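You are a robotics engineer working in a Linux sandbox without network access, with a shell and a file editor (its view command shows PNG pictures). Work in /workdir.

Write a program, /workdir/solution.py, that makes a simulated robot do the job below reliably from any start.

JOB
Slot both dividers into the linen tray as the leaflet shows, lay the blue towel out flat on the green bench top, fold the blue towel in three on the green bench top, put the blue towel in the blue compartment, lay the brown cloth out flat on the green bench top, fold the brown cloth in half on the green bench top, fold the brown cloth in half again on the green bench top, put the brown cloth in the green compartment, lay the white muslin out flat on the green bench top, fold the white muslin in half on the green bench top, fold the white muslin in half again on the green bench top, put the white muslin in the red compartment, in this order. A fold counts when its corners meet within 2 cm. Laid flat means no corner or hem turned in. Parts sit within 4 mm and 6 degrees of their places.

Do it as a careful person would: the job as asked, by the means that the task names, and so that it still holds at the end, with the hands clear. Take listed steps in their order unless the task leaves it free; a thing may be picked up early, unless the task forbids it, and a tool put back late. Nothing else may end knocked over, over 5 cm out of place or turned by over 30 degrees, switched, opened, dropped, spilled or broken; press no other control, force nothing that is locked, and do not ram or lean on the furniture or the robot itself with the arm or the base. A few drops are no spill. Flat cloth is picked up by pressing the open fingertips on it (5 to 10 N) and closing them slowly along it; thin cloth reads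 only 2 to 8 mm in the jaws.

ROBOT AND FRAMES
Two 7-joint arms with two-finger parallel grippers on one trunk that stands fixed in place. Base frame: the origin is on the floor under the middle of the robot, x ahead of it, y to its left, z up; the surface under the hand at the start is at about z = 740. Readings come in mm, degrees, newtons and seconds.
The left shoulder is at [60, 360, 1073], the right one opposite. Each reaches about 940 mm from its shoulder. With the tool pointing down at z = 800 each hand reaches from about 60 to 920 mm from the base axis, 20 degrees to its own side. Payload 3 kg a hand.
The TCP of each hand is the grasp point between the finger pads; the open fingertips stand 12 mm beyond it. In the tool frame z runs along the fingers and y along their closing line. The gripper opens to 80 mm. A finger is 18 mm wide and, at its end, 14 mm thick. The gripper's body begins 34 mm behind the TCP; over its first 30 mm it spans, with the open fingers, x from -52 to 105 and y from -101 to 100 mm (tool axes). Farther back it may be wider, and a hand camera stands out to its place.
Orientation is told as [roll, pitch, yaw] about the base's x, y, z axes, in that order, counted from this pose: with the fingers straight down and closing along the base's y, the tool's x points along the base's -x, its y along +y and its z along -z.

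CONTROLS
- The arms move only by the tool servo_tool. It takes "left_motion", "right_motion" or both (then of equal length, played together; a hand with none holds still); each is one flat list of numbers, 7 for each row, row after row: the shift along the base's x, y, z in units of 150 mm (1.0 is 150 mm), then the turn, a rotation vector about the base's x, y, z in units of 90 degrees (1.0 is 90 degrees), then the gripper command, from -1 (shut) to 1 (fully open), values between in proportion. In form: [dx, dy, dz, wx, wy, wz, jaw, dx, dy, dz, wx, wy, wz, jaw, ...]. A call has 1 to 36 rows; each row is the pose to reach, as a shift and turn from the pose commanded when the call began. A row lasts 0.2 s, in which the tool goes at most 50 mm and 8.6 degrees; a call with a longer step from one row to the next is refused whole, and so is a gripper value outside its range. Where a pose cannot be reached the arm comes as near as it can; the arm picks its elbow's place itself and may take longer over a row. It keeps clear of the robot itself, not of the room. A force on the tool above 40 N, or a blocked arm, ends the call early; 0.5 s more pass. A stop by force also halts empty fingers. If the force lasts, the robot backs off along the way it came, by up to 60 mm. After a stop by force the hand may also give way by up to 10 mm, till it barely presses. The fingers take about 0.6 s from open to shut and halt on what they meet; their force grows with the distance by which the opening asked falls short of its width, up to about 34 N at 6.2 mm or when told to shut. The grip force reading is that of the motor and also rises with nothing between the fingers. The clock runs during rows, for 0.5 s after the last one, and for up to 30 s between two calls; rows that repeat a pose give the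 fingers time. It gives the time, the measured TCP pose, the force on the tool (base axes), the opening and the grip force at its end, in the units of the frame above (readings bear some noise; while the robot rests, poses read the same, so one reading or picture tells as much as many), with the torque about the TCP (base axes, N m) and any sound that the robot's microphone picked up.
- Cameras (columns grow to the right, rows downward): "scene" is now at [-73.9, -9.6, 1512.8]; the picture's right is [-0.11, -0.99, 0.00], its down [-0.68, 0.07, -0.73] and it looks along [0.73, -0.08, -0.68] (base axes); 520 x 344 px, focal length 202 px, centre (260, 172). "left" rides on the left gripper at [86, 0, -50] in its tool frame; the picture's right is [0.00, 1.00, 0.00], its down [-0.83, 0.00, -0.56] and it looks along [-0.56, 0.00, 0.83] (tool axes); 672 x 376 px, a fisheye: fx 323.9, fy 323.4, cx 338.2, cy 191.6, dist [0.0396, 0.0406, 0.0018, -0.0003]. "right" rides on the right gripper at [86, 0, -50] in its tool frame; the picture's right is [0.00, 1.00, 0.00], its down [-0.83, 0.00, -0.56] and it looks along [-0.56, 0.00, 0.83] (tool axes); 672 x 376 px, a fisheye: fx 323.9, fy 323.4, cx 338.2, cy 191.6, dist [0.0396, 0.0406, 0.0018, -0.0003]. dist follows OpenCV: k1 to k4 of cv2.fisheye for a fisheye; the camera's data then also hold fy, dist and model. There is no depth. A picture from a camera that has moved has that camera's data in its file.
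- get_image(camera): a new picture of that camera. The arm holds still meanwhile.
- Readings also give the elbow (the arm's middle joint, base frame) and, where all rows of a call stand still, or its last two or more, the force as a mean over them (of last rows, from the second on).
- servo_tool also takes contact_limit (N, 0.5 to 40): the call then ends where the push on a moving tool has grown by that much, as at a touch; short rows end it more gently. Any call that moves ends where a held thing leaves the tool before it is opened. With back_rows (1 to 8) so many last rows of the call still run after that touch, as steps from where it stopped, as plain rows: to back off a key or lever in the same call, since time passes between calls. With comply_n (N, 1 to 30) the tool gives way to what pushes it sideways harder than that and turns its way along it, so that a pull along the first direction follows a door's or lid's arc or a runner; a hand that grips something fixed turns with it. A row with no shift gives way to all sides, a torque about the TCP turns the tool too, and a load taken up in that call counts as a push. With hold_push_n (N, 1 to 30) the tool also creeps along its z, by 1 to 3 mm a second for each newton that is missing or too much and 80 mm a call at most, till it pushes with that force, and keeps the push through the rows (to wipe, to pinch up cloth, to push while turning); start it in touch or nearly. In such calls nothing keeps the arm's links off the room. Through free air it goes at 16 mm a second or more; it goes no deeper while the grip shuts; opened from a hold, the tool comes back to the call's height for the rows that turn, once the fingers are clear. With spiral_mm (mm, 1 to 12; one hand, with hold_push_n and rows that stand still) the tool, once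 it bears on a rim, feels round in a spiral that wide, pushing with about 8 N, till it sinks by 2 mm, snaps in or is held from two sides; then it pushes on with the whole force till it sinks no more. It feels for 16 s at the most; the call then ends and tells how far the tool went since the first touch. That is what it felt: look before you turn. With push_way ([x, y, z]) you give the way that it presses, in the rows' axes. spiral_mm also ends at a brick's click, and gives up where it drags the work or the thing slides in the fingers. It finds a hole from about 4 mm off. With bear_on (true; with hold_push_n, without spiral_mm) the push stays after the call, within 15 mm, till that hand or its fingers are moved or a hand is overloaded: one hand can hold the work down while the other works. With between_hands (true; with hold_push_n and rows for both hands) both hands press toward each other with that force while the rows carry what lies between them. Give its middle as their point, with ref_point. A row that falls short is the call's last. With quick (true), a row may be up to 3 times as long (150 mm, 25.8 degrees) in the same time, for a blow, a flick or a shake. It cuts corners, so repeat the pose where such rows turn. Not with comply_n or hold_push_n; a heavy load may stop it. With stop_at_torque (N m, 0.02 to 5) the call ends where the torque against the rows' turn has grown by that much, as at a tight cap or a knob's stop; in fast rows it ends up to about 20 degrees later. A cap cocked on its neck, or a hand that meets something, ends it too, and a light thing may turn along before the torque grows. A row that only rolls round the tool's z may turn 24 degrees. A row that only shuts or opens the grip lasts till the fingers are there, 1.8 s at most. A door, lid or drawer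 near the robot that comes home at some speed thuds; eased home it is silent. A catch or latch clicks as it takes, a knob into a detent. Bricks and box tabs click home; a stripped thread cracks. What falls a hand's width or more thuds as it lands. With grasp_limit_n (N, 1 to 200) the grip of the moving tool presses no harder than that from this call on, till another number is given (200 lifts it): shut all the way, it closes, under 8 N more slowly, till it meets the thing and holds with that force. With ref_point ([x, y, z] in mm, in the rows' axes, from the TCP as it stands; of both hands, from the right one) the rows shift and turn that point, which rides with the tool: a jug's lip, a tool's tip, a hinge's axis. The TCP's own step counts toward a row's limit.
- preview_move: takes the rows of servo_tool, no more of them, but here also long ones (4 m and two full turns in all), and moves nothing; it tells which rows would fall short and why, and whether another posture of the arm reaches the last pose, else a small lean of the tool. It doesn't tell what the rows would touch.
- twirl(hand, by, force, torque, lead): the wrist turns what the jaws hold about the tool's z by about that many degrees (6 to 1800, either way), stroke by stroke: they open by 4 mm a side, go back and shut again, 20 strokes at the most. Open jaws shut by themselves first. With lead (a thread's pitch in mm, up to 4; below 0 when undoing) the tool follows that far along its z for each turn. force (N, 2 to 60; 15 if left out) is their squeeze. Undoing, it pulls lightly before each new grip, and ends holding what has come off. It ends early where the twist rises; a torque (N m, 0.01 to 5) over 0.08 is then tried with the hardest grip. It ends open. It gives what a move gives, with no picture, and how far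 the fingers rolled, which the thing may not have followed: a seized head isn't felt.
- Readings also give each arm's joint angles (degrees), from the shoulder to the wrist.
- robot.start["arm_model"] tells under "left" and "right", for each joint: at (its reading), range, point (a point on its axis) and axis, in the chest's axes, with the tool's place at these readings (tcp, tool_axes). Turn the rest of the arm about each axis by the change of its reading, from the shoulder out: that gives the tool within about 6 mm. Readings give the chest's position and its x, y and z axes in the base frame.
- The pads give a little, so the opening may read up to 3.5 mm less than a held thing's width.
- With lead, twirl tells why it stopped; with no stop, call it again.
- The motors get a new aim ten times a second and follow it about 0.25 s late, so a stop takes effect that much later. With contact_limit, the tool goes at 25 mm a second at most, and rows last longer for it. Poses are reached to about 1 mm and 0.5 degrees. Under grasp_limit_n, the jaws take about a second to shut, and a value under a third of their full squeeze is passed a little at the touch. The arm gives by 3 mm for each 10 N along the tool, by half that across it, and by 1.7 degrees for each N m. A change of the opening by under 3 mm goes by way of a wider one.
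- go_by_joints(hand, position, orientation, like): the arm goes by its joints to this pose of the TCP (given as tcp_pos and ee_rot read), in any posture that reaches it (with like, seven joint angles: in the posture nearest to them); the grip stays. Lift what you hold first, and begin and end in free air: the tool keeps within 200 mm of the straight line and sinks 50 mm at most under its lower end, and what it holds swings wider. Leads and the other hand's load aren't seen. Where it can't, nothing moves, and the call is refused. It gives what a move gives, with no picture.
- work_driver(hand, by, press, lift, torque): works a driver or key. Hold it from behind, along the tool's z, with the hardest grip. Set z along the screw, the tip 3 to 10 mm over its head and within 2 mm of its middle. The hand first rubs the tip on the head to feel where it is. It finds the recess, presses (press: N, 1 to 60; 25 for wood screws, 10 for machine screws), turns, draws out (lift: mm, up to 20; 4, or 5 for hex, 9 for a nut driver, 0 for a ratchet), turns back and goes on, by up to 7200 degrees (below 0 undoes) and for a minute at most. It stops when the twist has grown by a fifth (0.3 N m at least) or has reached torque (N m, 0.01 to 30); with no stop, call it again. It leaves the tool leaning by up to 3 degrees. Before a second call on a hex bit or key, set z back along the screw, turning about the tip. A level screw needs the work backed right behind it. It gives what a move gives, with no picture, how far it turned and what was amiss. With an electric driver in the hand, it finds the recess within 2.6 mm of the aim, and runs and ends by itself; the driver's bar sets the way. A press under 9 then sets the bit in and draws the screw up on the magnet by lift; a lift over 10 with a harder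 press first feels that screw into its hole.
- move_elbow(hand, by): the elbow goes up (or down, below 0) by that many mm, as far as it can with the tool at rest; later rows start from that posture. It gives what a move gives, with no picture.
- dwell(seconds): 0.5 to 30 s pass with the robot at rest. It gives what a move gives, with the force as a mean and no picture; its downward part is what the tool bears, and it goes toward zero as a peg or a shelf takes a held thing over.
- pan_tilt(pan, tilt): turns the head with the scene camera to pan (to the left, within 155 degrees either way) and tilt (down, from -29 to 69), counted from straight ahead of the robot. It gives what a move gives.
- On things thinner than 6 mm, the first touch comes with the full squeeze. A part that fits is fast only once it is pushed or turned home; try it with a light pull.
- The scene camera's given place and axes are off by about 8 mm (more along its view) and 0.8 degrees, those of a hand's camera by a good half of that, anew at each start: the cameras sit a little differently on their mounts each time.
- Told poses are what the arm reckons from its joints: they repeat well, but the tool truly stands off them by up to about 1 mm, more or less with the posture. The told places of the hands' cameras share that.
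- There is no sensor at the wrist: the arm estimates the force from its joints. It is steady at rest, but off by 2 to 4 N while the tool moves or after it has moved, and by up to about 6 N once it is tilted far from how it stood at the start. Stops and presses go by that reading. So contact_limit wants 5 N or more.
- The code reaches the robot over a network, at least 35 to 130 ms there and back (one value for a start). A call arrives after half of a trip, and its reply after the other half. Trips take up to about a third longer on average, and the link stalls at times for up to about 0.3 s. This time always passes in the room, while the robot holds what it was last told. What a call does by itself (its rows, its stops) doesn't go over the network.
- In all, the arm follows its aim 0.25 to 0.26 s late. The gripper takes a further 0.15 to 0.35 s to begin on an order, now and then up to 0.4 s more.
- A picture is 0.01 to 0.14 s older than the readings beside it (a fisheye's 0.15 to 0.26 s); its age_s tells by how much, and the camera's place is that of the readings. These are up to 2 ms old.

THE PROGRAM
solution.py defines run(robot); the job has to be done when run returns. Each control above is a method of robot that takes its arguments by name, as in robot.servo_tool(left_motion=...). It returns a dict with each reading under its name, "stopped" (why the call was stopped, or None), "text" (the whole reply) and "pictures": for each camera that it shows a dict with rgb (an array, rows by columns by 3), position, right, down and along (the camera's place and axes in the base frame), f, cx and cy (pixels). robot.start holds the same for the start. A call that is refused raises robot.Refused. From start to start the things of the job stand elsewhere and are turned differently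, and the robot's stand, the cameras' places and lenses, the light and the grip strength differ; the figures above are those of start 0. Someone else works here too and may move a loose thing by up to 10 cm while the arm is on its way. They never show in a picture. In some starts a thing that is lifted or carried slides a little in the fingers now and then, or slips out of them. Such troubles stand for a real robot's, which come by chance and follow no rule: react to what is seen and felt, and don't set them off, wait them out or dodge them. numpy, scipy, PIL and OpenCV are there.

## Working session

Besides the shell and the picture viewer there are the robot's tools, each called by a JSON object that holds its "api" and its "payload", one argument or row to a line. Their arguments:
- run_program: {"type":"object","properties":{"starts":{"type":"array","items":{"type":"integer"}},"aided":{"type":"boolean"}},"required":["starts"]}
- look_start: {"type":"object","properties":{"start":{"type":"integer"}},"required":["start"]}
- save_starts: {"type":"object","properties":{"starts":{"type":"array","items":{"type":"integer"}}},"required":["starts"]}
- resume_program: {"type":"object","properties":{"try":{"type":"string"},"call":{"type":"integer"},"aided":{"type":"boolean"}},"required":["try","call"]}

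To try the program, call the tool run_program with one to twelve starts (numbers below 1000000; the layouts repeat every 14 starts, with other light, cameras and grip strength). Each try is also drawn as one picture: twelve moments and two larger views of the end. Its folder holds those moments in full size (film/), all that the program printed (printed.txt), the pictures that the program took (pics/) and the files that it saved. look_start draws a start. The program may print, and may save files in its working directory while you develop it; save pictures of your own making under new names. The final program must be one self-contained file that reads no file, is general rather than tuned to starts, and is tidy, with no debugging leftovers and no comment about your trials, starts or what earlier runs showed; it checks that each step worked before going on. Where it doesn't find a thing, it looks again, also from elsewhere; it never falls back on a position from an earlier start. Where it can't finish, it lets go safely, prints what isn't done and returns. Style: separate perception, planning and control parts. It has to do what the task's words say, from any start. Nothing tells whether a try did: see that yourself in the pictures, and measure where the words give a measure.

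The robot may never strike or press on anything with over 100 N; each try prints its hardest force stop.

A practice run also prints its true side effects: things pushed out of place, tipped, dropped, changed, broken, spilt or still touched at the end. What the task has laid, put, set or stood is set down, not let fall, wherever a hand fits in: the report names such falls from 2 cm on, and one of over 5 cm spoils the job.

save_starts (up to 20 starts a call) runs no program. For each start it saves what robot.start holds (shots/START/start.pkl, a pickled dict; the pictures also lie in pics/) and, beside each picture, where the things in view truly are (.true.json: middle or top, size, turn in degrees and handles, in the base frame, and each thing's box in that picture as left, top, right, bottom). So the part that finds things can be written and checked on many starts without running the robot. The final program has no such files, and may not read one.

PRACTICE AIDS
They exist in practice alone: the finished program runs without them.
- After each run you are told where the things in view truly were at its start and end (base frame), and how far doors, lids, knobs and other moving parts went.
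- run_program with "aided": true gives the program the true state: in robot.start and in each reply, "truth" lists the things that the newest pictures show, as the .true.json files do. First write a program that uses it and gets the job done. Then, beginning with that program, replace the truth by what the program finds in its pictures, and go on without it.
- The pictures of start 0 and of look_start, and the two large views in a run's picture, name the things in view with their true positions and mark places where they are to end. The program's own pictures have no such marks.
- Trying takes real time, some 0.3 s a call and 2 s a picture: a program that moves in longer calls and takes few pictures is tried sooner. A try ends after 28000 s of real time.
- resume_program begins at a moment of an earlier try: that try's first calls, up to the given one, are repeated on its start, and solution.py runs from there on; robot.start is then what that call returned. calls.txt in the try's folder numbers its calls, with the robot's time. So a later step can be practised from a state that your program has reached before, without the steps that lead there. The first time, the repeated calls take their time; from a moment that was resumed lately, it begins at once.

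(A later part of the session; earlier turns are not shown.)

```bash
cd /workdir/dev; cat p4a_arms.py; wc -l p*.py
```

```text
# ----------------------------------------------------------------------------------------------
# Control
# ----------------------------------------------------------------------------------------------

# Paces, as the most mm and degrees in one row
FAST, BRISK, STEADY, GENTLE = (90.0, 16.0), (46.0, 8.0), (35.0, 8.0), (24.0, 8.0)
SLOW, CREEP, FEED = (12.0, 5.4), (3.0, 1.2), (1.4, 1.0)
ROWS_PER_CALL = 36


class Setback(Exception):
    """A try at a step went wrong; the step may be tried again."""


class GiveUp(Exception):
    """A step cannot be done."""


class Arms:
    """Moves the hands, and keeps their poses and readings."""

    def __init__(self, robot):
        self.robot = robot
        self.pose = {hand: Pose(np.zeros(3), 70.0, opening=min(robot.start[f"{hand}_grip_width"],
                                                               FULLY_OPEN)) for hand in HANDS}
        self._read(robot.start, self.pose)

    def _read(self, reply, asked):
        self.readings = reply
        for hand, pose in {**self.pose, **asked}.items():
            turn = Rotation.from_euler("xyz", reply[f"{hand}_ee_rot"], degrees=True).as_matrix()
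            self.pose[hand] = Pose.from_axes(reply[f"{hand}_tcp_pos"], turn @ FINGERS_DOWN,
                                             pose.yaw, pose.opening)

    @property
    def clock(self):
        return self.readings["t"]

    def width(self, hand):
        return self.readings[f"{hand}_grip_width"]

    def squeeze(self, hand):
        return self.readings[f"{hand}_finger_force"]

    def _rows(self, paths, pace, settle):
        """The paths cut into rows: an array of rows by hands by pose vectors."""
        last, rows = np.array([self.pose[hand].vector for hand in paths]), []
        for poses in zip(*paths.values()):
            goal = np.array([pose.vector for pose in poses])
            last[:, 6] = goal[:, 6]
            change = goal - last
            shift = np.linalg.norm(change[:, :3], axis=1).max()
            turn = np.linalg.norm(change[:, 3:6], axis=1).max() * 1.02
            count = max(int(np.ceil(max(shift / pace[0], turn / pace[1]))), 1)
            rows += [last + change * (i + 1) / count for i in range(count)]
            last = goal
        return np.array(rows + [last] * settle)

    def _motion(self, hand, vectors):
        start, numbers = self.pose[hand], []
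        for pose in map(Pose.from_vector, vectors):
            turn = Rotation.from_matrix(pose.axes @ start.axes.T).as_rotvec(degrees=True)
            numbers += [*(pose.position - start.position) / 150, *turn / 90,
                        np.clip(2 * pose.opening / FULLY_OPEN - 1, -1, 1)]
        return [float(n) for n in numbers]

    def follow(self, paths, pace=BRISK, settle=0, **options):
        """Lead hands through their lists of poses together. Gives why they stopped, or None."""
        rows = self._rows(paths, pace, settle)
        if pace is FAST:
            options["quick"] = True
        while len(rows):
            turned = np.abs(rows[:, :, 3] - [self.pose[hand].yaw for hand in paths]).max(axis=1)
            count = min([ROWS_PER_CALL, len(rows), *np.flatnonzero(turned > 160)[:1] + 1])
            part, rows = rows[:count], rows[count:]
            motions = {f"{hand}_motion": self._motion(hand, part[:, i]) for i, hand in enumerate(paths)}
            try:
                reply = self.robot.servo_tool(**motions, **options)
            except self.robot.Refused as refusal:
                return f"a move was refused: {refusal}"
            self._read(reply, {hand: Pose.from_vector(part[-1, i]) for i, hand in enumerate(paths)})
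            if reply["stopped"]:
                return reply["stopped"]
            if len(rows) and any(dist(self.pose[hand].vector[:6], part[-1, i, :6]) > 15
                                 for i, hand in enumerate(paths)):
                return "a hand fell short on its way"
        return None

    def go(self, paths, pace=BRISK, settle=0):
        """Like follow, for moves that should meet nothing and arrive."""
        stopped = self.follow(paths, pace, settle)
        if stopped:
            raise Setback(stopped)
        for hand, path in paths.items():
            if dist(self.pose[hand].position, path[-1].position) > 12:
                raise Setback(f"the {hand} hand fell short")

    def can_follow(self, paths):
        rows = self._rows(paths, (400.0, 60.0), 0)[:ROWS_PER_CALL]
        motions = {f"{hand}_motion": self._motion(hand, rows[:, i]) for i, hand in enumerate(paths)}
        text = self.robot.preview_move(**motions)["text"]
        if "fall short" in text: log("preview", text[:200].replace("\n", " "))  # DEV
        return "fall short" not in text

    def set_openings(self, openings):
        """Work the fingers where the hands stand; `openings` gives each hand's successive widths."""
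        return self.follow({hand: [self.pose[hand].but(opening=w) for w in widths]
                            for hand, widths in openings.items()})

    def shut(self, hands):
        """Shut the fingers hard. Where they stall, easing off a little frees them."""
        self.set_openings({hand: [0.0] for hand in hands})
        for _ in range(2):
            weak = [hand for hand in hands if self.squeeze(hand) < 19 and self.width(hand) > 0.5]
            if weak:
                self.set_openings({hand: [self.width(hand) + 1.5, 0.0] for hand in weak})

    def travel(self, goals, height=BENCH_Z + 150):
        """Take empty hands to their goals, going no lower than `height` between them."""
        self.go(together(route(dict(self.pose), {**self.pose, **goals}, height)), FAST, settle=2)

    def let_go(self):
        """Open the hands where they are, raise them, and free an arm that is stuck."""
        low = {hand: pose for hand, pose in self.pose.items() if pose.position[2] < BENCH_Z + 140}
        self.follow({hand: [pose.shifted(up=3).but(opening=max(pose.opening, 40.0))] * 2
                     for hand, pose in self.pose.items()})
        if low:
            self.follow({hand: [self.pose[hand].at_z(BENCH_Z + 150)] for hand in low})
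        for hand in filter(self.is_wound_up, HANDS):
            self.unwind(hand)

    def is_wound_up(self, hand):
        """Whether the arm's wrist is bent backward, or a joint stands at its stop."""
        angles = np.array(self.readings[f"{hand}_joint angles"])
        log("joints", hand, angles)  # DEV
        return angles[5] < 0 or np.abs(angles[:, None] - self.robot.start["arm_model"][hand]["range"]).min() < 4

    def unwind(self, hand):
        """Take an arm to its waiting pose by its joints, in a posture like the one it began in."""
        pose = waiting_pose(hand).but(opening=self.pose[hand].opening)
        turn = Rotation.from_matrix(pose.axes @ FINGERS_DOWN.T).as_euler("xyz", degrees=True)
        with suppress(self.robot.Refused):
            self._read(self.robot.go_by_joints(hand=hand, position=pose.position.tolist(), orientation=turn.tolist(),
                                               like=list(self.robot.start[f"{hand}_joint angles"])), {hand: pose})

    def withdraw(self):
        """Let go, and take both hands clear of the bench."""
        self.let_go()
        goals = {hand: waiting_pose(hand) for hand in HANDS}
        self.follow(together(route(dict(self.pose), goals, BENCH_Z + 150)), FAST)


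class Eyes:
    """Takes the hand cameras' pictures."""

    def __init__(self, robot, arms):
        self.robot, self.arms = robot, arms
        self.cameras = {hand: Camera() for hand in HANDS}

    def view(self, hand):
        picture = self.robot.get_image(camera=hand)["pictures"][hand]
        return View(picture, self.cameras[hand], self.arms.width(hand))

    def views_from(self, poses):
        self.arms.travel({hand: drawn_into_reach(hand, pose) for hand, pose in poses.items()})
        return {hand: self.view(hand) for hand in poses}
    78 p0_head.py
    68 p1_geom.py
   201 p2a_view.py
   243 p2b_tray.py
   177 p2c_cloth.py
   142 p2d_panel.py
   214 p3a_pose.py
   219 p3b_cloth.py
   191 p3c_fold.py
    57 p3d_fallen.py
   168 p4a_arms.py
   115 p4b_handling.py
   246 p5a_job.py
   490 p5b_cloth.py
  2609 total
```

```bash
cd /workdir/dev; cat p5b_cloth.py
```

```text
class ClothOnBench:
    """A cloth on the bench top: how it was last seen, and the ways to move it about as it lies."""

    def __init__(self, place, cloth):
        self.place, self.cloth = place, cloth
        self.arms, self.hands = place.arms, Handling(place.arms)
        self.middle_y = float(np.clip(place.tray.origin[1] + TRAY_HALF + 310, -70, 0))
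        self.edge_x = edge_x(place.bench, self.middle_y)
        self.sight_x = self.edge_x + BENCH_RIM + sight_limit(cloth.colour) + 4
        self.outline, self.neighbours = None, {}

    @property
    def share(self):
        """How much of the cloth lies open."""
        return self.outline.area / np.prod(self.cloth.size)

    @property
    def at_edge(self):
        """Whether some of the cloth may hang over the bench's edge."""
        return np.sum(self.outline.rim[:, 0] < self.sight_x) > 20

    def is_free(self, xy):
        """Whether a pinch here would catch no other cloth."""
        return all(np.linalg.norm(other.rim - xy, axis=1).min() > 50 for other in self.neighbours.values())

    def lies_in_work_place(self, outline, margin=0.0):
        return outline.rim[:, 1].min() < self.middle_y + 160 + margin

    @property
    def is_crowded(self):
        """Whether a cloth whose turn is yet to come lies in the work place."""
        return any(self.lies_in_work_place(outline) for cloth, outline in self.neighbours.items()
                   if cloth in cloths_after(self.cloth))

    def look(self):
        """Find the cloth's outline, from right above it if it lies off to one side."""
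        place = self.place
        for aside in (0, 200, -150):
            y = self.middle_y + aside
            for _ in range(2):
                views = list(place.eyes.views_from(overview_poses(y)).values())
                found = {cloth: find_cloth(views, cloth.colour, place.tray, place.bench) for cloth in CLOTHS}
                self.outline = found.pop(self.cloth)
                self.neighbours = {cloth: outline for cloth, outline in found.items() if outline}
                if self.outline is None or abs(self.outline.middle[1] - y) < 200:
                    break
                y = float(np.clip(self.outline.middle[1], -200, 250))
            if self.outline:
                q = Panel.fit(self.outline); log("LOOK", self.cloth.colour, "area %.2f" % self.share, q.middle, "yaw %.1f" % q.yaw, q.sides, "gaps", q.gaps, "wavy %.0f" % q.waviness, truth(self.cloth.name))  # DEV
                return self.outline
        self.outline = None
        raise Setback("it is not to be seen on the bench")

    def shove(self, pivot, shift, turn=0.0):
        """Slide the cloth and turn it about a point, and look at it again. Gives the turn made."""
        outline, shift, step = self.outline, np.array(shift), np.clip(turn, -95.0, 95.0)
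        plans = [(paired_paths, shift, step)] if abs(turn) >= 20 and self.share > 0.55 else []
        plans += [(shove_paths, shift, 0.0)] if plans and np.linalg.norm(shift) > 40 else []
        plans += [(shove_paths, shift, turn * (1.04 if abs(turn) > 20 else 1.0)), (shove_paths, shift, 0.0),
                  (shove_paths, np.array([-50.0, 0.0]), 0.0)]
        for plan, shift, turn in plans:
            paths = plan(outline, pivot, slide_frames(outline, pivot, shift, turn))
            if paths:
                log("shove", shift, round(turn), {h: p[0].xy for h, p in paths.items()})  # DEV
                self.hands.shove(paths, 6.0 if self.share > 0.8 else 11.0)
                self.look()
                return turn
        raise Setback("it lies out of reach")

    def set_aside(self):
        """If the cloth lies in the work place, take it to the bench's left end.

        Drawn along by its leading part it stays fairly open. Failing that, it is carried.
        """
        margin, goal = 30.0, np.array([self.cloth.parking_x, self.place.bench.origin[1] - 80])
        for way, height in ((heading(80), 140.0), (np.zeros(2), 280.0), (heading(150), 280.0), (heading(80), 280.0)):
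            if not self.lies_in_work_place(self.look(), margin):
                return
            spots = [self.outline.foothold(w) for w in (way, np.zeros(2), heading(135), heading(180), heading(45))]
            pinches = (best_pinch(pinch_options("left", xy, 0.0, 60.0, play=90), 0.0)
                       for xy in sorted(spots, key=lambda xy: not self.is_free(xy)))
            pinch, margin = next(filter(None, pinches), None), 0.0
            log("aside", goal, pinch and pinch.vector)  # DEV
            if pinch is None:
                self.shove(self.outline.middle, np.array([700.0, self.middle_y + 40]) - self.outline.middle)
                continue
            self.hands.pinch({"left": pinch}, self.outline.middle, 14.0)
            self.arms.go({"left": parking_path(self.arms.pose["left"], goal, height)}, STEADY)
            self.hands.release(["left"], 60.0)
        if self.lies_in_work_place(self.look()):
            raise Setback(f"the {self.cloth.name} still lies in the work place")

    def drag(self, move):
        self.hands.pinch({move.hand: move.pinch}, self.outline.middle)
        self.draw_out(move.hand, np.array([0.0, SIDE[move.hand]]), np.hypot(*self.cloth.size) - 55)

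    def draw_out(self, hand, way, drop):
        """Hang up what one hand has pinched, and draw it out across the work place."""
        arms, end = self.arms, np.array([700.0, self.middle_y - 20]) + way * (drop / 2 - 10)
        yaw = jaw_yaw(hand, end, 0.0, arms.pose[hand].yaw)
        lay = together(laying_path({hand: Pose(at_height(end, BENCH_Z + 30), yaw, opening=0.0)}, way, drop, -10.0))
        raised = reaching(hand, arms.pose[hand].but(lean=(0.0, 0.0)).at_z(BENCH_Z + 0.7 * drop))
        arms.go({hand: [arms.pose[hand].shifted(up=45), raised, lay[hand][0]]}, settle=2)
        arms.go({hand: lay[hand][1:]}, STEADY)
        self.hands.release([hand], 40.0, 15 * way)

    def is_clear_of_tray(self):
        try:
            return np.abs(self.place.tray.local(self.look().rim)).max(axis=1).min() > TRAY_HALF + 12
        except Setback:
            return False

    def fetch(self):
        """If the cloth has ended up in or on the tray, bring it back to the work place."""
        place = self.place
        if self.is_clear_of_tray():
            return
        spots = heap_spots(place.look_into_tray((-20.0, 40.0)), self.cloth, place.tray, place.bench)
        log("fetch", spots, truth(self.cloth.name))  # DEV
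        for spot in spots[:5]:
            pinch = tray_pinch(spot, place.tray)
            if pinch and self.hands.try_pinch("right", pinch, 45.0):
                self.draw_out("right", np.array([0.0, 1.0]), self.cloth.size[1])
                break
        self.look()


class Spreading:
    """Lays a cloth out flat.

    The hands take the two tips that are most likely the ends of a hem, hang the cloth up by them
    and lay it down again. A hem that is still turned in is then ironed over the bench's edge.
    That is repeated till the cloth's outline is the whole rectangle.
    """
    PATIENCE_S = 2400.0

    def __init__(self, item):
        self.item, self.cloth, self.arms, self.hands = item, item.cloth, item.arms, item.hands
        self.tried, self.shares, self.ironed = [], [], []
        self.shoves = self.draws = self.lays = 0
        self.is_smoothed = False

    @property
    def ease(self):
        """The mm by which the tests are eased as creases add up."""
        return min(self.lays, 8) / 2

    def run(self):
        """Gives the flat cloth's panel."""
        while self.arms.clock < self.PATIENCE_S:
            if self.item.is_crowded:
                raise Setback("another cloth lies in the work place")
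            panel = Panel.fit(self.item.outline)
            if self.is_smoothed and self.is_whole(panel) and panel.gaps.max() < 12 + self.ease:
                log("FLAT", self.lays, truth(self.cloth.name))  # DEV
                self.item.place.report(f"The {self.cloth.name} lies flat.")
                return panel
            try:
                self.improve(panel)
            except Setback as setback:
                log("SETBACK", setback)  # DEV
                self.arms.let_go()
                self.item.look()
        raise GiveUp("it does not come flat")

    def is_whole(self, panel):
        return (self.item.share > 0.945 - self.ease / 250 and panel.lacks(self.cloth.size).max() < 14 + self.ease
                and panel.waviness < 14 + self.ease)

    def improve(self, panel):
        item, doubtful = self.item, self.doubtful_hem(panel)
        if item.at_edge and self.draws < 2:
            return self.draw_in(panel)
        if self.is_whole(panel) and not self.is_smoothed:
            log("ACT stroke", truth(self.cloth.name))  # DEV
            self.is_smoothed = True
            for pair in ([0, 1], [3, 2]):
                self.hands.smooth(panel.corners[pair], panel.middle, 5.0)
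            return item.look()
        self.is_smoothed = False
        if doubtful:
            return self.iron(doubtful)
        move = self.choose_move()
        if isinstance(move, Shove):
            return self.offer(move)
        taken = [move.tip] if isinstance(move, Drag) else move.tips.values()
        self.tried.append([tip.xy for tip in taken])
        self.shares = [] if isinstance(move, Drag) else self.shares + [item.share]
        self.ironed, self.shoves, self.draws = [], 0, 0
        if isinstance(move, Drag):
            item.drag(move)
            self.tried = []
        else:
            self.spread(move)
        return item.look()

    def is_ironed(self, panel):
        """Whether the panel's front hem has been over the bench's edge since the last pinch."""
        return any(abs(wrap(panel.yaw - yaw)) < 45 for yaw in self.ironed)

    def doubtful_hem(self, panel):
        """For a nearly open cloth, the panel whose front is the next hem to iron; else None."""
        if panel.waviness > np.interp(self.item.share, (0.7, 0.76, 0.84, 0.92), (0, 24, 24, 56)):
            return None
        hems = [hem for hem in map(panel.rolled, range(4))
                if hem.front_doubt(self.cloth.size) > 14 + self.ease and not self.is_ironed(hem)]
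        return max(hems, key=lambda hem: hem.front_doubt(self.cloth.size) - abs(hem.yaw) / 12, default=None)

    def shove(self, shift, turn):
        """Shove the cloth, and carry along what is known of its tips and hems. Gives the turn made."""
        item, before = self.item, self.item.outline.middle
        turn = item.shove(before, shift, turn)
        self.tried = [Frame(item.outline.middle, turn).world(np.array(places) - before) for places in self.tried]
        self.ironed = [yaw + turn for yaw in self.ironed]
        return turn

    def offer(self, move):
        """Make the shove that brings a pair of tips before the hands."""
        nearest = self.item.outline.rim[:, 0].min() + move.shift[0]
        self.shoves += 1
        self.draws = 2 if self.shove(move.shift, move.turn) == 0 and nearest < self.item.sight_x else 1

    def inward_shift(self):
        """The shift after which the whole cloth, opened to its depth, would lie on the bench."""
        item = self.item
        near, far = item.outline.rim[:, 0].min(), item.outline.rim[:, 0].max()
        depth = min(side for side in self.cloth.size if side > min(far - near - 12, self.cloth.size[0] - 1))
        return np.array([min(item.edge_x + 45 + depth, BACK_LIMIT) - far, 0.0])

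    def draw_in(self, panel):
        """Bring the cloth's front back from the bench's edge; an open cloth is ironed on the way."""
        self.draws += 1
        if self.item.share > 0.7 and abs(panel.yaw) < 20 and not self.is_ironed(panel):
            return self.iron(panel)
        room = BACK_LIMIT - self.item.outline.rim[:, 0].max()
        if room > 8:
            self.shove(np.array([min(max(self.inward_shift()[0], 40.0), room), 0.0]), 0.0)

    def iron(self, hem):
        """Turn the cloth till this panel's front faces the robot, and slide that over the bench's edge."""
        item, doubt, yaw = self.item, hem.front_doubt(self.cloth.size), hem.yaw
        log("ACT iron", round(yaw), "doubt", round(doubt))  # DEV
        self.ironed.append(yaw)
        for _ in range(4):
            if abs(yaw) > 20:
                turn = self.shove(np.array([705.0, item.middle_y]) - item.outline.middle, -yaw)
                yaw = Panel.fit(item.outline).facing(yaw + turn).yaw
        outline = item.outline
        near, depth = outline.rim[:, 0].min(), np.ptp(outline.rim[:, 0])
        overhang = min(max(doubt + 55, 80.0), 0.42 * depth) if not item.at_edge else 65.0
        aside = np.array([0.0, item.middle_y - outline.middle[1]])
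        paths = ironing_paths(outline, aside + [item.edge_x - overhang - near, 0.0], aside + self.inward_shift(), -yaw)
        if paths:
            self.hands.shove(paths, 6.0)
            self.tried = [np.array(places) + aside + self.inward_shift() for places in self.tried]
            item.look()
        else: log("no ironing path")  # DEV

    def choose_move(self):
        """The best move that the arms can make; a drag fetches a far cloth and loosens a stuck one."""
        item, outline = self.item, self.item.outline
        tips = [tip for tip in outline.tips()
                if tip.angle < 145 and tip.xy[0] > item.sight_x + 1 and item.is_free(tip.xy)]
        moves = spreading_moves(outline, tips, self.cloth, self.tried, item.middle_y)
        stuck = len(self.shares) >= 3 and max(self.shares[-2:]) < 0.6
        if item.share < 0.6 and (stuck or dist(outline.middle, (700, item.middle_y)) > 230):
            moves.sort(key=lambda move: not isinstance(move[1], Drag))
        log("tips", [(t.xy.astype(int).tolist(), round(t.angle), round(100 * t.chance), label(self.cloth, t)) for t in tips])  # DEV
        for worth, move in moves:
            if isinstance(move, HemGrip):
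                over = {hand: pose.shifted(up=120) for hand, pose in move.pinches.items()}
                steps, _ = levelling_path(move.pinches, item.middle_y)
                if not self.arms.can_follow(together([over, move.pinches] + steps[1::2])):
                    continue
            if self.shoves < 2 or not isinstance(move, Shove):
                log("ACT", round(worth, 2), ("turn", round(move.turn), move.shift) if isinstance(move, Shove) else ("drag", label(self.cloth, move.tip)) if isinstance(move, Drag) else ("pair", [label(self.cloth, t) for t in move.tips.values()], move.side))  # DEV
                return move
        return Shove(np.array([715.0, item.middle_y]) - outline.middle, 60.0)

    def spread(self, grip):
        """Pinch two tips and pull them taut; if that may be a hem, hang the cloth up by it."""
        arms, item, length = self.arms, self.item, self.cloth.size[0]
        self.hands.pinch(grip.pinches, item.outline.middle)
        steps, span = levelling_path(dict(arms.pose), item.middle_y)
        arms.go(together(steps), settle=1)
        diagonal = np.hypot(*self.cloth.size)
        span = span.but(gap=self.hands.stretch(span, diagonal - 40))
        log("taut", round(span.gap), [arms.width(h) for h in HANDS], truth(self.cloth.name))  # DEV
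        if span.gap > (length + diagonal) / 2 - 55:
            arms.go(together([span.at(*span.middle[:2], 24).poses()]), GENTLE)
        else:
            self.hang_and_lay(span, grip.side)
        self.tried = [[arms.pose[hand].xy + [0.0, 15 * SIDE[hand]] for hand in HANDS]]
        self.hands.release(HANDS, 40.0)

    def hang_and_lay(self, span, side):
        """Lay the cloth with the same face up: drawn away over the bench's edge, or toward the robot.

        The less of it was open, the farther from the edge the hands let go of it.
        """
        arms, item, (length, width) = self.arms, self.item, self.cloth.size
        hem = min((length, width), key=lambda side: abs(span.gap + 42 - side))
        by_hem = abs(span.gap + 42 - hem) < 24
        drop = (length + width - hem if by_hem else width) - 45
        if side > 0:
            end = min(item.edge_x + drop + (70 if by_hem else 100), 885.0)
            run_up, self.ironed = end - drop - (item.edge_x - 25), [0.0]
        else:
            least, most = np.interp(item.share, (0.45, 0.7), (70, 7)), np.interp(item.share, (0.67, 1), (130, 30))
            end = max(item.edge_x + least, min(item.edge_x + most, 900 - drop))
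            run_up = min(np.clip(910 - end - drop, 20.0, 60.0), 925 - end - drop)
        log("lay", by_hem, side, round(end))  # DEV
        ends = level_span((end, item.middle_y), 30, span.gap).upright()
        start, *lay = laying_path(ends, np.array([side, 0.0]), drop, run_up, 25.0)
        high = span.at(680, item.middle_y, max(drop + 65, length - 30))
        arms.go(together([span.toward(high, 0.5).poses(), high.poses(), start]), settle=3)
        arms.go(together(lay), STEADY)
        self.lays += 1


class Folding:
    """Folds a flat cloth and puts it in its compartment.

    A pinch would crease it. So its front is brought to the bench's edge and taken there.
    `panel` is the cloth with the hem that is to be taken next as its front, and `ease` the mm
    by which the test of a fold is eased.
    """
    PULL = 60.0

    def __init__(self, item, panel, ease):
        self.item, self.cloth, self.arms, self.hands = item, item.cloth, item.arms, item.hands
        self.ease = ease
        self.place, self.layers, self.thickness = item.place, 1, 0.0
        self.panel = panel.lengthwise(0.0) if np.ptp(self.cloth.size) > 0 else panel
        self.size = np.array(self.cloth.size)

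    def run(self):
        for share, allowance in self.cloth.folds:
            self.place.persist(partial(self.lay_over, share, allowance), 3, self.recover)
            self.check_fold(share)
            self.place.report(f"The {self.cloth.name} is folded to {self.layers} layers.")
        self.place.persist(self.stow, 3, self.recover)
        self.place.report(f"The {self.cloth.name} lies in its compartment.")

    def recover(self):
        """After a setback, a step can be tried again if the cloth still lies as it did."""
        self.item.look()
        self.see_panel()
        if np.abs(self.panel.size - self.size).max() > 20 or self.panel.gaps[2:].max() > 20:
            raise Setback("it has come out of shape")

    def see_panel(self, turned=0.0):
        """Take the panel from the newest outline. A hidden front is where the depth puts it."""
        seen = Panel.fit(self.item.outline).facing(self.panel.yaw + turned)
        hidden = seen.corners[:, 0].min() < self.item.sight_x and seen.size[0] > self.size[0] - 70
        self.panel = seen.completed(self.size[0] - 3) if hidden else seen

    def bring_to_edge(self, bite):
        """Slide and turn the cloth till its front lies along the bench's edge."""
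        item = self.item
        for _ in range(7):
            panel = self.panel
            turn, off = wrap(self.place.bench.yaw - panel.yaw), panel.corners[:2, 0] - item.edge_x
            shift = np.array([item.edge_x + 24 - bite + panel.size[0] / 2, max(item.middle_y, -35.0)]) - panel.middle
            log("edge", off, "turn %.1f" % turn, shift)  # DEV
            if off.min() > -12 and off.max() < 39 - bite and abs(turn) < 4 and -45 < shift[1] < 22:
                return
            if abs(turn) > 20 and item.share > 0.55:
                shift[0] = max(shift[0], 690 - panel.middle[0])
            elif abs(turn) > 20:
                shift[0] += 0.5 * (np.linalg.norm(panel.size) - panel.size[0])
            self.see_panel(item.shove(panel.middle, shift, turn))
        raise Setback("its hem does not come to the bench's edge")

    def clamp(self, hands, inset, bite, toe=0.0, thinnest=0.6):
        """Take the front between the fingers, `inset` from its ends."""
        self.bring_to_edge(bite)
        left, right = self.panel.corners[:2]
        along = inset * unit(right - left)
        spots = {"left": left + along, "right": right - along}
        if not self.hands.clamp({hand: clamp_path(hand, self.place.bench, spots[hand], self.layers, bite, toe)
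                                 for hand in hands}, thinnest):
            raise Setback("the fingers missed its hem")
        scene(self.place, self.cloth.name, "clamped")  # DEV

    def lay_over(self, share, allowance):
        """Carry the front over that share of the cloth's depth.

        On the way the hands' cameras find the cloth's far edge. A curled corner ends short of it.
        """
        arms, (depth, width) = self.arms, self.size
        inset, toe = (17.0, 0.0) if width > 200 else (14.0, 14.0)
        self.clamp(HANDS, inset, FOLD_BITE, toe)
        self.thickness = min(2.2, *map(arms.width, HANDS))
        hem = {hand: arms.pose[hand].xy - [self.PULL, 0.0] for hand in HANDS}
        arms.go({hand: [hem_pose(hand, at_height(xy, BENCH_Z + 8), CLAMP_PITCH + 10, toe)]
                 for hand, xy in hem.items()}, SLOW)
        arms.go({hand: raising_path(hand, xy, share, depth, toe) for hand, xy in hem.items()}, GENTLE, 2)
        front = (hem["left"] + hem["right"]) / 2 + [FINGERTIP - FOLD_BITE, 0.0]
        back = Frame(front, self.panel.yaw / 2).world([[depth, width / 2], [depth, -width / 2]])
        seen = find_back_corners([self.place.eyes.view(hand) for hand in HANDS], self.cloth.colour, back)
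        log("back", back.mean(axis=0), None if seen is None else seen.round(1).tolist(), truth(self.cloth.name), self.panel.yaw)  # DEV
        back = back - [5.0, 0.0] if seen is None else seen
        back[:, 0] -= np.clip(0.7 * (self.panel.gaps[[3, 2]] - 6), 0.0, 7.0)
        goal = front + share * (back.mean(axis=0) - front) + [allowance, 0.0]
        half = dist(hem["left"], hem["right"]) / 2 * unit(back[0] - back[1])
        arms.go({hand: lowering_path(hand, goal + SIDE[hand] * half, toe) for hand in HANDS}, (20.0, 8.0))
        peek(arms, HANDS, "over"); scene(self.place, self.cloth.name, "overT")  # DEV
        self.hands.release(HANDS, 44.0)
        scene(self.place, self.cloth.name, "released")  # DEV
        across = unit(half)
        self.hands.smooth([goal + side * width / 2 * across for side in (1, -1)],
                          goal + width / 2 * left_of(across), 7.0 + self.layers)

    def check_fold(self, share):
        """See that the fold is neat. After a fold in half, the right side becomes the front."""
        panel = Panel.fit(self.item.look()).facing(self.panel.yaw)
        flaw = fold_flaw(self.item.outline, panel, self.size * [1 - share / 2, 1])
        log("FOLDED", share, "flaw %.1f" % flaw, self.size, panel.sides, panel.gaps, foldgap(self.cloth))  # DEV
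        if flaw > self.ease + (0.0 if share == 1 and self.layers == 1 else 3.0):
            self.shake_out(panel.corners[0])
            raise Setback("the fold is not neat")
        self.panel = panel.rolled(-1) if share == 1 else panel
        self.size = self.size[::-1] * [1, 0.5] if share == 1 else self.size * [1 - share / 2, 1]
        self.layers = self.layers + 1 if self.cloth.folds is IN_THREE else 2 * self.layers

    def shake_out(self, corner):
        """Hang the cloth up by the end of its crease, so that it falls open."""
        move = Drag.plan(min(self.item.outline.tips(), key=lambda tip: dist(tip.xy, corner)))
        if move:
            self.item.drag(move)

    def stow(self):
        """Hang the folded cloth up by its open side, and lay it in its compartment.

        A single layer at the bottom would be dragged under, so such a cloth is turned over.
        """
        place, arms, (length, width) = self.place, self.arms, self.size
        turn_over = self.layers % 2 == 1
        inset, thinnest = (width / 2, 0.6) if turn_over else (55.0, self.thickness + 0.45)
        place.look_into_tray(self.cloth.place)
        self.clamp(["right"], inset, STOW_BITE, thinnest=thinnest)
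        lift, carry, lay = stowing_paths(arms.pose["right"].xy, length, width / 2 - inset,
                                         place.tray, self.cloth, turn_over)
        arms.go({"right": lift}, GENTLE)
        arms.go({"right": carry}, STEADY, settle=3)
        scene(self.place, self.cloth.name, "hanging")  # DEV
        arms.go({"right": lay}, GENTLE)
        peek(arms, ["right"], "laid")  # DEV
        held = arms.width("right") > thinnest - 0.2
        self.hands.release(["right"], 60.0, (-3.0, 0.0))
        view = place.look_into_tray(self.cloth.place)
        log("STOWED", truth(self.cloth.name), place.tray.world(self.cloth.place), foldgap(self.cloth))  # DEV
        if not (held and lies_neatly(view, self.cloth, self.size, place.tray, place.bench)):
            raise Setback("it does not lie neatly in its compartment")


def put_away(place, cloth):
    """Lay one cloth out flat, fold it and put it in its compartment. After a setback it begins anew."""
    item = ClothOnBench(place, cloth)
    eases = iter((0.0, 1.5, 3.0, 5.0, 8.0) + (12.0,) * 3)

    def attempt():
        item.fetch()
        for other in cloths_after(cloth):
            if other not in item.neighbours or item.lies_in_work_place(item.neighbours[other], 30.0):
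                ClothOnBench(place, other).set_aside()
                item.look()
        Folding(item, Spreading(item).run(), next(eases)).run()

    place.persist(attempt, 8)


def run(robot):
    place = Workplace(robot)
    steps = [("find the tray and the bench", partial(place.persist, place.survey, 3))]
    steps += [(f"slot in the {divider.name}", DividerWork(place, divider).run) for divider in DIVIDERS]
    steps += [(f"lay out, fold and put away the {cloth.name}", partial(put_away, place, cloth)) for cloth in CLOTHS]
    for done, (name, step) in enumerate(steps):
        try:
            step()
        except (Setback, GiveUp) as trouble:
            print(f"Could not {name}: {trouble}.")
            print("Not done:", "; ".join(name for name, _ in steps[done:]))
            break
    else:
        print("The dividers are in their slots, and the three cloths lie folded in their compartments.")
    place.arms.withdraw()
```

```bash
cd /workdir/dev; cat p2d_panel.py; cat p3c_fold.py
```

```text
def sturdy_line(points):
    """A point and the direction of the line that most of the points keep to."""
    fitted = cv2.fitLine(points.astype(np.float32), cv2.DIST_L1, 0, 0.01, 0.001).ravel().astype(float)
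    return fitted[2:], fitted[:2]


def crossing(first, second):
    """Where two lines meet, each given by a point and a direction."""
    (a, u), (b, v) = first, second
    return a + u * ((b - a) @ left_of(v)) / (u @ left_of(v))


@dataclass(frozen=True, eq=False)
class Panel:
    """The four-sided figure that a cloth's outline comes nearest to.

    The corners run anticlockwise from the front hem's left end. `gaps` tells how far the outline
    stays from each of them, `strays` how far it strays from the side that follows each.
    """
    corners: np.ndarray
    gaps: np.ndarray
    strays: np.ndarray

    @classmethod
    def fit(cls, outline):
        frame, size = outline.box()
        corners = frame.world(np.array([(-1, 1), (-1, -1), (1, -1), (1, 1)]) * size / 2)
        for _ in range(2):
            sides = list(zip(corners, np.roll(corners, -1, axis=0)))
            off = np.array([np.abs((outline.rim - a) @ left_of(unit(b - a))) for a, b in sides])
            lines, strays = [], []
            for k, (a, b) in enumerate(sides):
                along = (outline.rim - a) @ unit(b - a)
                points = outline.rim[(off.argmin(axis=0) == k) & (along > 16) & (along < dist(a, b) - 16)]
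                points = points if len(points) > 10 else np.array([a, b])
                line = sturdy_line(points)
                lines.append(line if abs(line[1] @ unit(b - a)) > 0.9 else (a, unit(b - a)))
                strays.append(np.abs((points - lines[-1][0]) @ left_of(lines[-1][1])).max())
            corners = np.array([crossing(lines[k - 1], lines[k]) for k in range(4)], float)
        gaps = np.linalg.norm(outline.rim - corners[:, None], axis=2).min(axis=1)
        return cls(corners, gaps, np.array(strays)).facing(0.0)

    @property
    def waviness(self):
        return self.strays.max()

    @property
    def middle(self):
        return self.corners.mean(axis=0)

    @property
    def yaw(self):
        """The bearing from the front hem's middle to the back hem's."""
        return bearing(self.corners[2:].mean(axis=0) - self.corners[:2].mean(axis=0))

    @property
    def sides(self):
        return np.linalg.norm(np.roll(self.corners, -1, axis=0) - self.corners, axis=1)

    @property
    def size(self):
        """The depth from the front hem, and the width along it."""
        return np.array([self.sides[1::2].mean(), self.sides[::2].mean()])

    @property
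    def frame(self):
        return Frame(self.middle, self.yaw)

    def rolled(self, by):
        return Panel(*(np.roll(part, by, axis=0) for part in (self.corners, self.gaps, self.strays)))

    def facing(self, yaw):
        """The same panel, with that hem as its front which brings its yaw nearest to this one."""
        return min(map(self.rolled, range(4)), key=lambda panel: abs(wrap(panel.yaw - yaw)))

    def lengthwise(self, yaw):
        """Like facing, but with a short hem as the front."""
        ends = [panel for panel in map(self.rolled, range(4)) if panel.size[0] >= panel.size[1]]
        return min(ends, key=lambda panel: abs(wrap(panel.yaw - yaw)))

    def lacks(self, size):
        """By how much each side falls short of a whole cloth's."""
        return np.tile(size if self.size[1] > self.size[0] else size[::-1], 2) - self.sides

    def front_doubt(self, size):
        """How many mm of the cloth may be turned in along the front hem."""
        hem = unit(self.corners[1] - self.corners[0])
        skew = min(abs(unit(back - front) @ hem) for front, back in zip(self.corners, self.corners[[3, 2]]))
        return max(self.lacks(size)[1::2].max() + 60 * skew, 1.2 * self.gaps[:2].max())

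    def completed(self, depth):
        """This panel, whose front is hidden, with its sides drawn out to that depth."""
        front = [back + depth * unit(front - back) for front, back in zip(self.corners, self.corners[[3, 2]])]
        return replace(self, corners=np.vstack([front, self.corners[2:]]))


def find_back_corner(view, colour, expected, side):
    """A point of a cloth's far edge and one of its side, near the left (1) or right (-1) far corner.

    They are seen while the cloth's front is held up. None if they are not near the expected corner.
    """
    grid = Grid(expected[0] - 70, expected[0] + 50, expected[1] - 100, expected[1] + 100, 1.5)
    share, shown, _ = colour_share(view, grid.points(BENCH_Z + 1), colour)
    parts = blobs(closed(opened((share > 0.45) & shown, 3), 11), 800)
    if not parts:
        return None
    ahead, outward = np.moveaxis((grid.xy - expected) * [1.0, side], -1, 0)
    ends, widths = np.where(parts[0], ahead, -99).max(axis=0), np.where(parts[0], outward, -199).max(axis=1)
    inset = np.percentile(widths, 80) - outward[0]
    columns = (inset > 22) & (inset < 78)
    end = np.median(ends[columns]) if columns.any() else 99.0
    rows = (ahead[:, 0] > end - 45) & (ahead[:, 0] < end - 12)
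    if abs(end) > 44 or abs(np.median(widths[rows])) > 45:
        return None
    return (expected + [end, side * outward[0, columns].mean()],
            expected + [ahead[rows, 0].mean(), side * np.median(widths[rows])])


def find_back_corners(views, colour, expected):
    """The left and the right end of a cloth's far edge, each from its own view; or None.

    A short edge, or one that seems far askew, is given the direction that was expected.
    """
    left, right = (find_back_corner(view, colour, corner, side) for view, corner, side in zip(views, expected, (1, -1)))
    if left is None or right is None:
        return None
    skew = wrap(bearing(left[0] - right[0]) - bearing(expected[0] - expected[1]))
    skew = np.clip(skew, -5.0, 5.0) if dist(*expected) > 200 else 0.0
    edge = (left[0] + right[0]) / 2, heading(bearing(expected[0] - expected[1]) + skew)
    corners = np.array([crossing(edge, (point, left_of(edge[1]))) for _, point in (left, right)])
    return corners if abs(dist(*corners) - dist(*expected)) < 30 else None


def fold_flaw(outline, panel, size):
    """By how many mm a folded cloth's outline is less neat than it may be; below 0 if it is neat.

    Layers that miss each other make it too large, askew, or notched. The front is the new crease.
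    """
    excess = (outline.box()[1] - np.sort(size)[::-1]).max()
    return max(excess - 9.7, np.ptp(panel.sides[1::2]) - 12.5, 2 * (panel.strays[1:].max() - 0.03 * size[1]))


def parking_path(start, goal, height):
    """The left hand's way to take a pinched cloth to a goal, round whatever lies before that."""
    marks = ((start.xy + 0.3 * (goal - start.xy) * [1.0, 0.0], height), ((goal[0] - 15, start.xy[1] + 30), height),
             (goal - [10.0, 0.0], height), (goal + [0.0, 10.0], 52.0))
    poses = [reaching("left", Pose(at_height(xy, BENCH_Z + up), opening=0.0)) for xy, up in marks]
    return [start.shifted(up=60)] + poses


def slide_frames(outline, pivot, shift, turn):
    """The frames that a cloth passes through as it slides and turns, clear of what stands behind it."""
    frames = []
    for share in np.linspace(0, 1, 7 if abs(turn) >= 20 else 2):
        frame = Frame(pivot + share * shift, share * turn)
        beyond = frame.world(outline.rim - pivot)[:, 0].max() - BACK_LIMIT
        frames.append(Frame(frame.origin - [max(beyond, 0.0) * (share > 0), 0.0], frame.yaw))
    return frames


def sliding_path(hand, spot, yaw, frames):
    """A hand's poses with its shut fingertips on a spot that rides with the frames; or None."""
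    poses = [Pose(at_height(frame.world(spot), BENCH_Z + FINGERTIP), yaw + frame.yaw, opening=6.0) for frame in frames]
    far = leant_to_reach(hand, max(poses, key=lambda pose: dist(pose.xy, SHOULDER[hand][:2])), most=17.5, margin=4.0)
    if far is None or min(pose.xy[0] for pose in poses) < 552:
        return None
    return [pose.but(lean=far.lean).at_z(BENCH_Z + fingertip_depth(far)) for pose in poses]


def paired_paths(outline, pivot, frames, ahead=0.0):
    """The poses in which two hands, far apart on an open cloth, take it through frames; or None."""
    options = itertools.product((150, 135, 120, 105, 92), (0, -20, 20, -40, -60), (0, -20, 20), (0, -15, 15))
    for radius, dx, dy, skew in sorted(options, key=lambda o: np.abs(o[1:]).sum() - o[0]):
        turn = 90.0 - frames[-1].yaw / 2 + skew
        spots = {hand: outline.middle + [ahead + dx, dy] + SIDE[hand] * radius * heading(turn) for hand in HANDS}
        if outline.grid.at(outline.depth, list(spots.values())).min() > 24:
            paths = {hand: sliding_path(hand, spot - pivot, turn - 90.0 - 90.0 * SIDE[hand], frames)
                     for hand, spot in spots.items()}
            if all(paths.values()):
                return paths
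    return None


def ironing_paths(outline, out, back, turn):
    """Two hands' poses for sliding a cloth by `out`, over the bench's edge, and then to `back`.

    What is turned in falls open there, and the edge smooths it as it comes back.
    """
    frames = [Frame(outline.middle, 0.0)] + [Frame(outline.middle + shift, turn) for shift in (out, back)]
    return paired_paths(outline, outline.middle, frames, np.ptp(outline.rim[:, 0]) / 8)


def smoothing_strokes(corners, middle):
    """Strokes of the shut fingers that press a left and a right corner down, by hand.

    Each is a start and an end. Where there is room, both hands stroke at once.
    """
    strokes = {}
    for hand, corner in zip(HANDS, corners):
        outward = unit(corner - middle)
        end = best_pinch(pinch_options(hand, corner - 14 * outward, bearing(outward), 0.0, play=90), -60.0 * SIDE[hand])
        if end:
            strokes[hand] = end.shifted(-min(dist(corner, middle) / 3, 60.0) * outward), end
    if len(strokes) == 2 and clearance({hand: start for hand, (start, _) in strokes.items()}) > 15:
        return [strokes]
    return [{hand: stroke} for hand, stroke in strokes.items()]


def shove_paths(outline, pivot, frames):
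    """The poses in which one hand's open fingertips take a cloth through frames; or None.

    To slide the cloth they bear near its leading edge, to turn it far they bear on its middle.
    """
    turn, ways = frames[-1].yaw, [heading(outline.box()[0].yaw + 90 * k) for k in range(4)]
    twisting, way = abs(turn) >= 20, max(ways, key=lambda way: way @ (frames[-1].origin - pivot))
    spot = outline.foothold(0 * way if twisting else way)
    for nearer in np.arange(0.0, 200.0, 20.0):
        if outline.grid.at(outline.depth, [spot - [nearer, 0.0]])[0] < 12:
            return None
        places = [frame.world(spot - [nearer, 0.0] - pivot) for frame in frames]
        options = []
        for hand, line in itertools.product(HANDS, (0.0, 90.0) if twisting else (0.0,)):
            far = max(places, key=lambda xy: dist(xy, SHOULDER[hand][:2]))
            low, high = yaw_range(hand, places[-1])
            for cost, pose in pinch_options(hand, far, bearing(way) + line, 76.0):
                if low < pose.yaw + turn < high and cost < (0.01 if twisting else 1.2):
                    cost += abs(pose.yaw + turn / 2 + 30 * SIDE[hand]) / 400 - SIDE[hand] * far[1] / 500
                    options.append((cost, {hand: [pose.shifted(xy - far).but(yaw=pose.yaw + frame.yaw)
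                                                  for xy, frame in zip(places, frames)]}))
        if options:
            return min(options, key=lambda option: option[0])[1]
    return None


# Taking a hem at the bench's edge: the hand's pitch, and how far the lower finger keeps from the edge
CLAMP_PITCH, EDGE_CLEARANCE = 55.0, 2.5
# How far in from the hem the upper fingertip bears, for folding and for carrying all layers
FOLD_BITE, STOW_BITE = 21.0, 28.0
CLAMP_SINK = 2.5


def hem_pose(hand, position, pitch, toe=0.0, opening=0.0):
    """A pose that points `pitch` ahead of straight down and closes in that same upright plane.

    The camera is on the outer side, and `toe` points the fingers toward the other hand.
    """
    sideways = Pose(np.zeros(3), -90.0 * SIDE[hand], (0.0, -SIDE[hand] * toe))
    return Pose.from_axes(position, rotation([0.0, -pitch, 0.0]) @ sideways.axes, sideways.yaw, opening)


def hem_pose_in_reach(hand, position, least_pitch, toe=0.0):
    poses = [hem_pose(hand, position, pitch, toe) for pitch in np.arange(least_pitch, 92, 2.0)]
    return next((pose for pose in poses if in_reach(hand, pose, 2.0)), poses[0])


def edge_x(bench, y):
    """Where the bench's near edge is."""
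    return bench.world([-BENCH_RIM, bench.local([bench.origin[0], y])[1]])[0]


def clamp_path(hand, bench, hem, layers, bite, toe):
    """The poses in which the fingers take a hem that lies at the bench's edge, without creasing it.

    The upper fingertip bears on the cloth and draws it over the edge, while the lower one rises
    before the edge. Gives the pose with the fingers just clear of the cloth, and the last one.
    """
    pitch = np.radians(CLAMP_PITCH)
    fingers, across = np.array([np.sin(pitch), 0, -np.cos(pitch)]), np.array([np.cos(pitch), 0, np.sin(pitch)])
    face, top = edge_x(bench, hem[1]) - EDGE_CLEARANCE, BENCH_Z + 0.8 * (1 + layers)

    def pose(x, z, slack):
        opening = (x - face) / across[0]
        position = np.array([x, hem[1], z]) - (FINGERTIP + 0.13 * toe) * fingers - opening / 2 * across
        return hem_pose(hand, position, CLAMP_PITCH, toe, min(opening + slack, FULLY_OPEN))

    return (pose(np.clip(hem[0] + bite, face + 6, face + 41), top - CLAMP_SINK, 5 + 2.5 * CLAMP_SINK),
            pose(face, top, 0.0).shifted((-0.5, 0.0), up=1.0))


def raising_path(hand, start, share, depth, toe):
    """The first half of the low arc on which a clamped hem is carried over that share of the depth.

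    It ends where the camera sees the cloth's far edge.
    """
    marks = ((0.03, 28, 58), (0.12, 52, 42), (0.28, 70, 18), (0.48, 76, -4) if share == 1 else (0.6, 78, 14))
    return [hem_pose_in_reach(hand, at_height(start + [done * share * depth, 0.0], BENCH_Z + up), pitch, toe)
            for done, up, pitch in marks]


def lowering_path(hand, goal, toe):
    """The second half: it ends where the hem, once let go, falls on `goal`."""
    marks = ((70, 66, -20), (42, 52, -28), (28, 40, -28))
    return [hem_pose_in_reach(hand, at_height(goal - [short, 0.0], BENCH_Z + up), pitch, toe)
            for short, up, pitch in marks]


def stowing_paths(start, length, aside, tray, cloth, turn_over):
    """The right hand's ways to hang a folded cloth up by its front, to carry it past its
    compartment, and to draw it in over the far wall, so that its layers trail evenly.

    The cloth's middle is `aside` to the left of the fingers.
    """
    def pose(xy, z, pitch, yaw):
        poses = (Pose(at_height(xy - [back, 0.0], z), yaw, (steeper, 0.0), 0.0)
                 for back in np.arange(0.0, 300.0, 5.0) for steeper in np.arange(pitch, 66.0, 2.5))
        return next(pose for pose in poses if in_reach("right", pose, 2.0))

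    yaw = -90.0 if turn_over else 90.0
    wall = tray.world((TRAY_INNER_HALF if cloth.place[0] >= 0 else -DIVIDER_THICKNESS / 2, cloth.place[1]))
    room, top = 2 * dist(wall, tray.world(cloth.place)), TRAY_FLOOR_Z + DIVIDER_HEIGHT
    hanging, end = top + length + 26, (room + length) / 2 - STOW_BITE - 13
    lift = [pose(start + [0.1 * length, 0], BENCH_Z + 0.5 * length, 45, 90.0),
            pose(start + [0.55 * length, 0], hanging, 5, 90.0)]
    marks = ((-12, hanging, 35), (-12, top + length - 32, 35), (0.24 * end, top + 0.72 * length - 22, 40),
             (0.53 * end, top + 0.36 * length - 10, 32), (0.81 * end, top + 6, 16), (end, top - 15, 5))
    lay = [pose(wall - short * heading(tray.yaw) - [0.0, aside * yaw / 90], z, pitch, yaw) for short, z, pitch in marks]
    return lift, [pose(np.array([680.0, lay[0].xy[1]]), hanging, 5, yaw), lay[0]], lay[1:]


def tray_pinch(spot, tray):
    """The right hand's pose for pinching near a spot in or by the tray, clear of its walls; or None."""
    local = tray.local(spot)
    if np.abs(local).max() > TRAY_HALF:
        axis = int(np.argmax(np.abs(local)))
        places = [(90.0 * axis, local * max((TRAY_HALF + 22) / abs(local[axis]), 1.0))]
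    else:
        places = [(turn, np.clip(local, np.add(box[::2], margins), np.subtract(box[1::2], margins)))
                  for box in PATCHES.values() for turn, margins in ((0.0, (14, 38)), (90.0, (38, 14)))]
    turn, local = min(places, key=lambda place: dist(place[1], local))
    options = pinch_options("right", tray.world(local), tray.yaw + turn, 44.0, floor=TRAY_FLOOR_Z)
    return best_pinch([(cost, pose) for cost, pose in options if cost < 0.25], 90.0)
```

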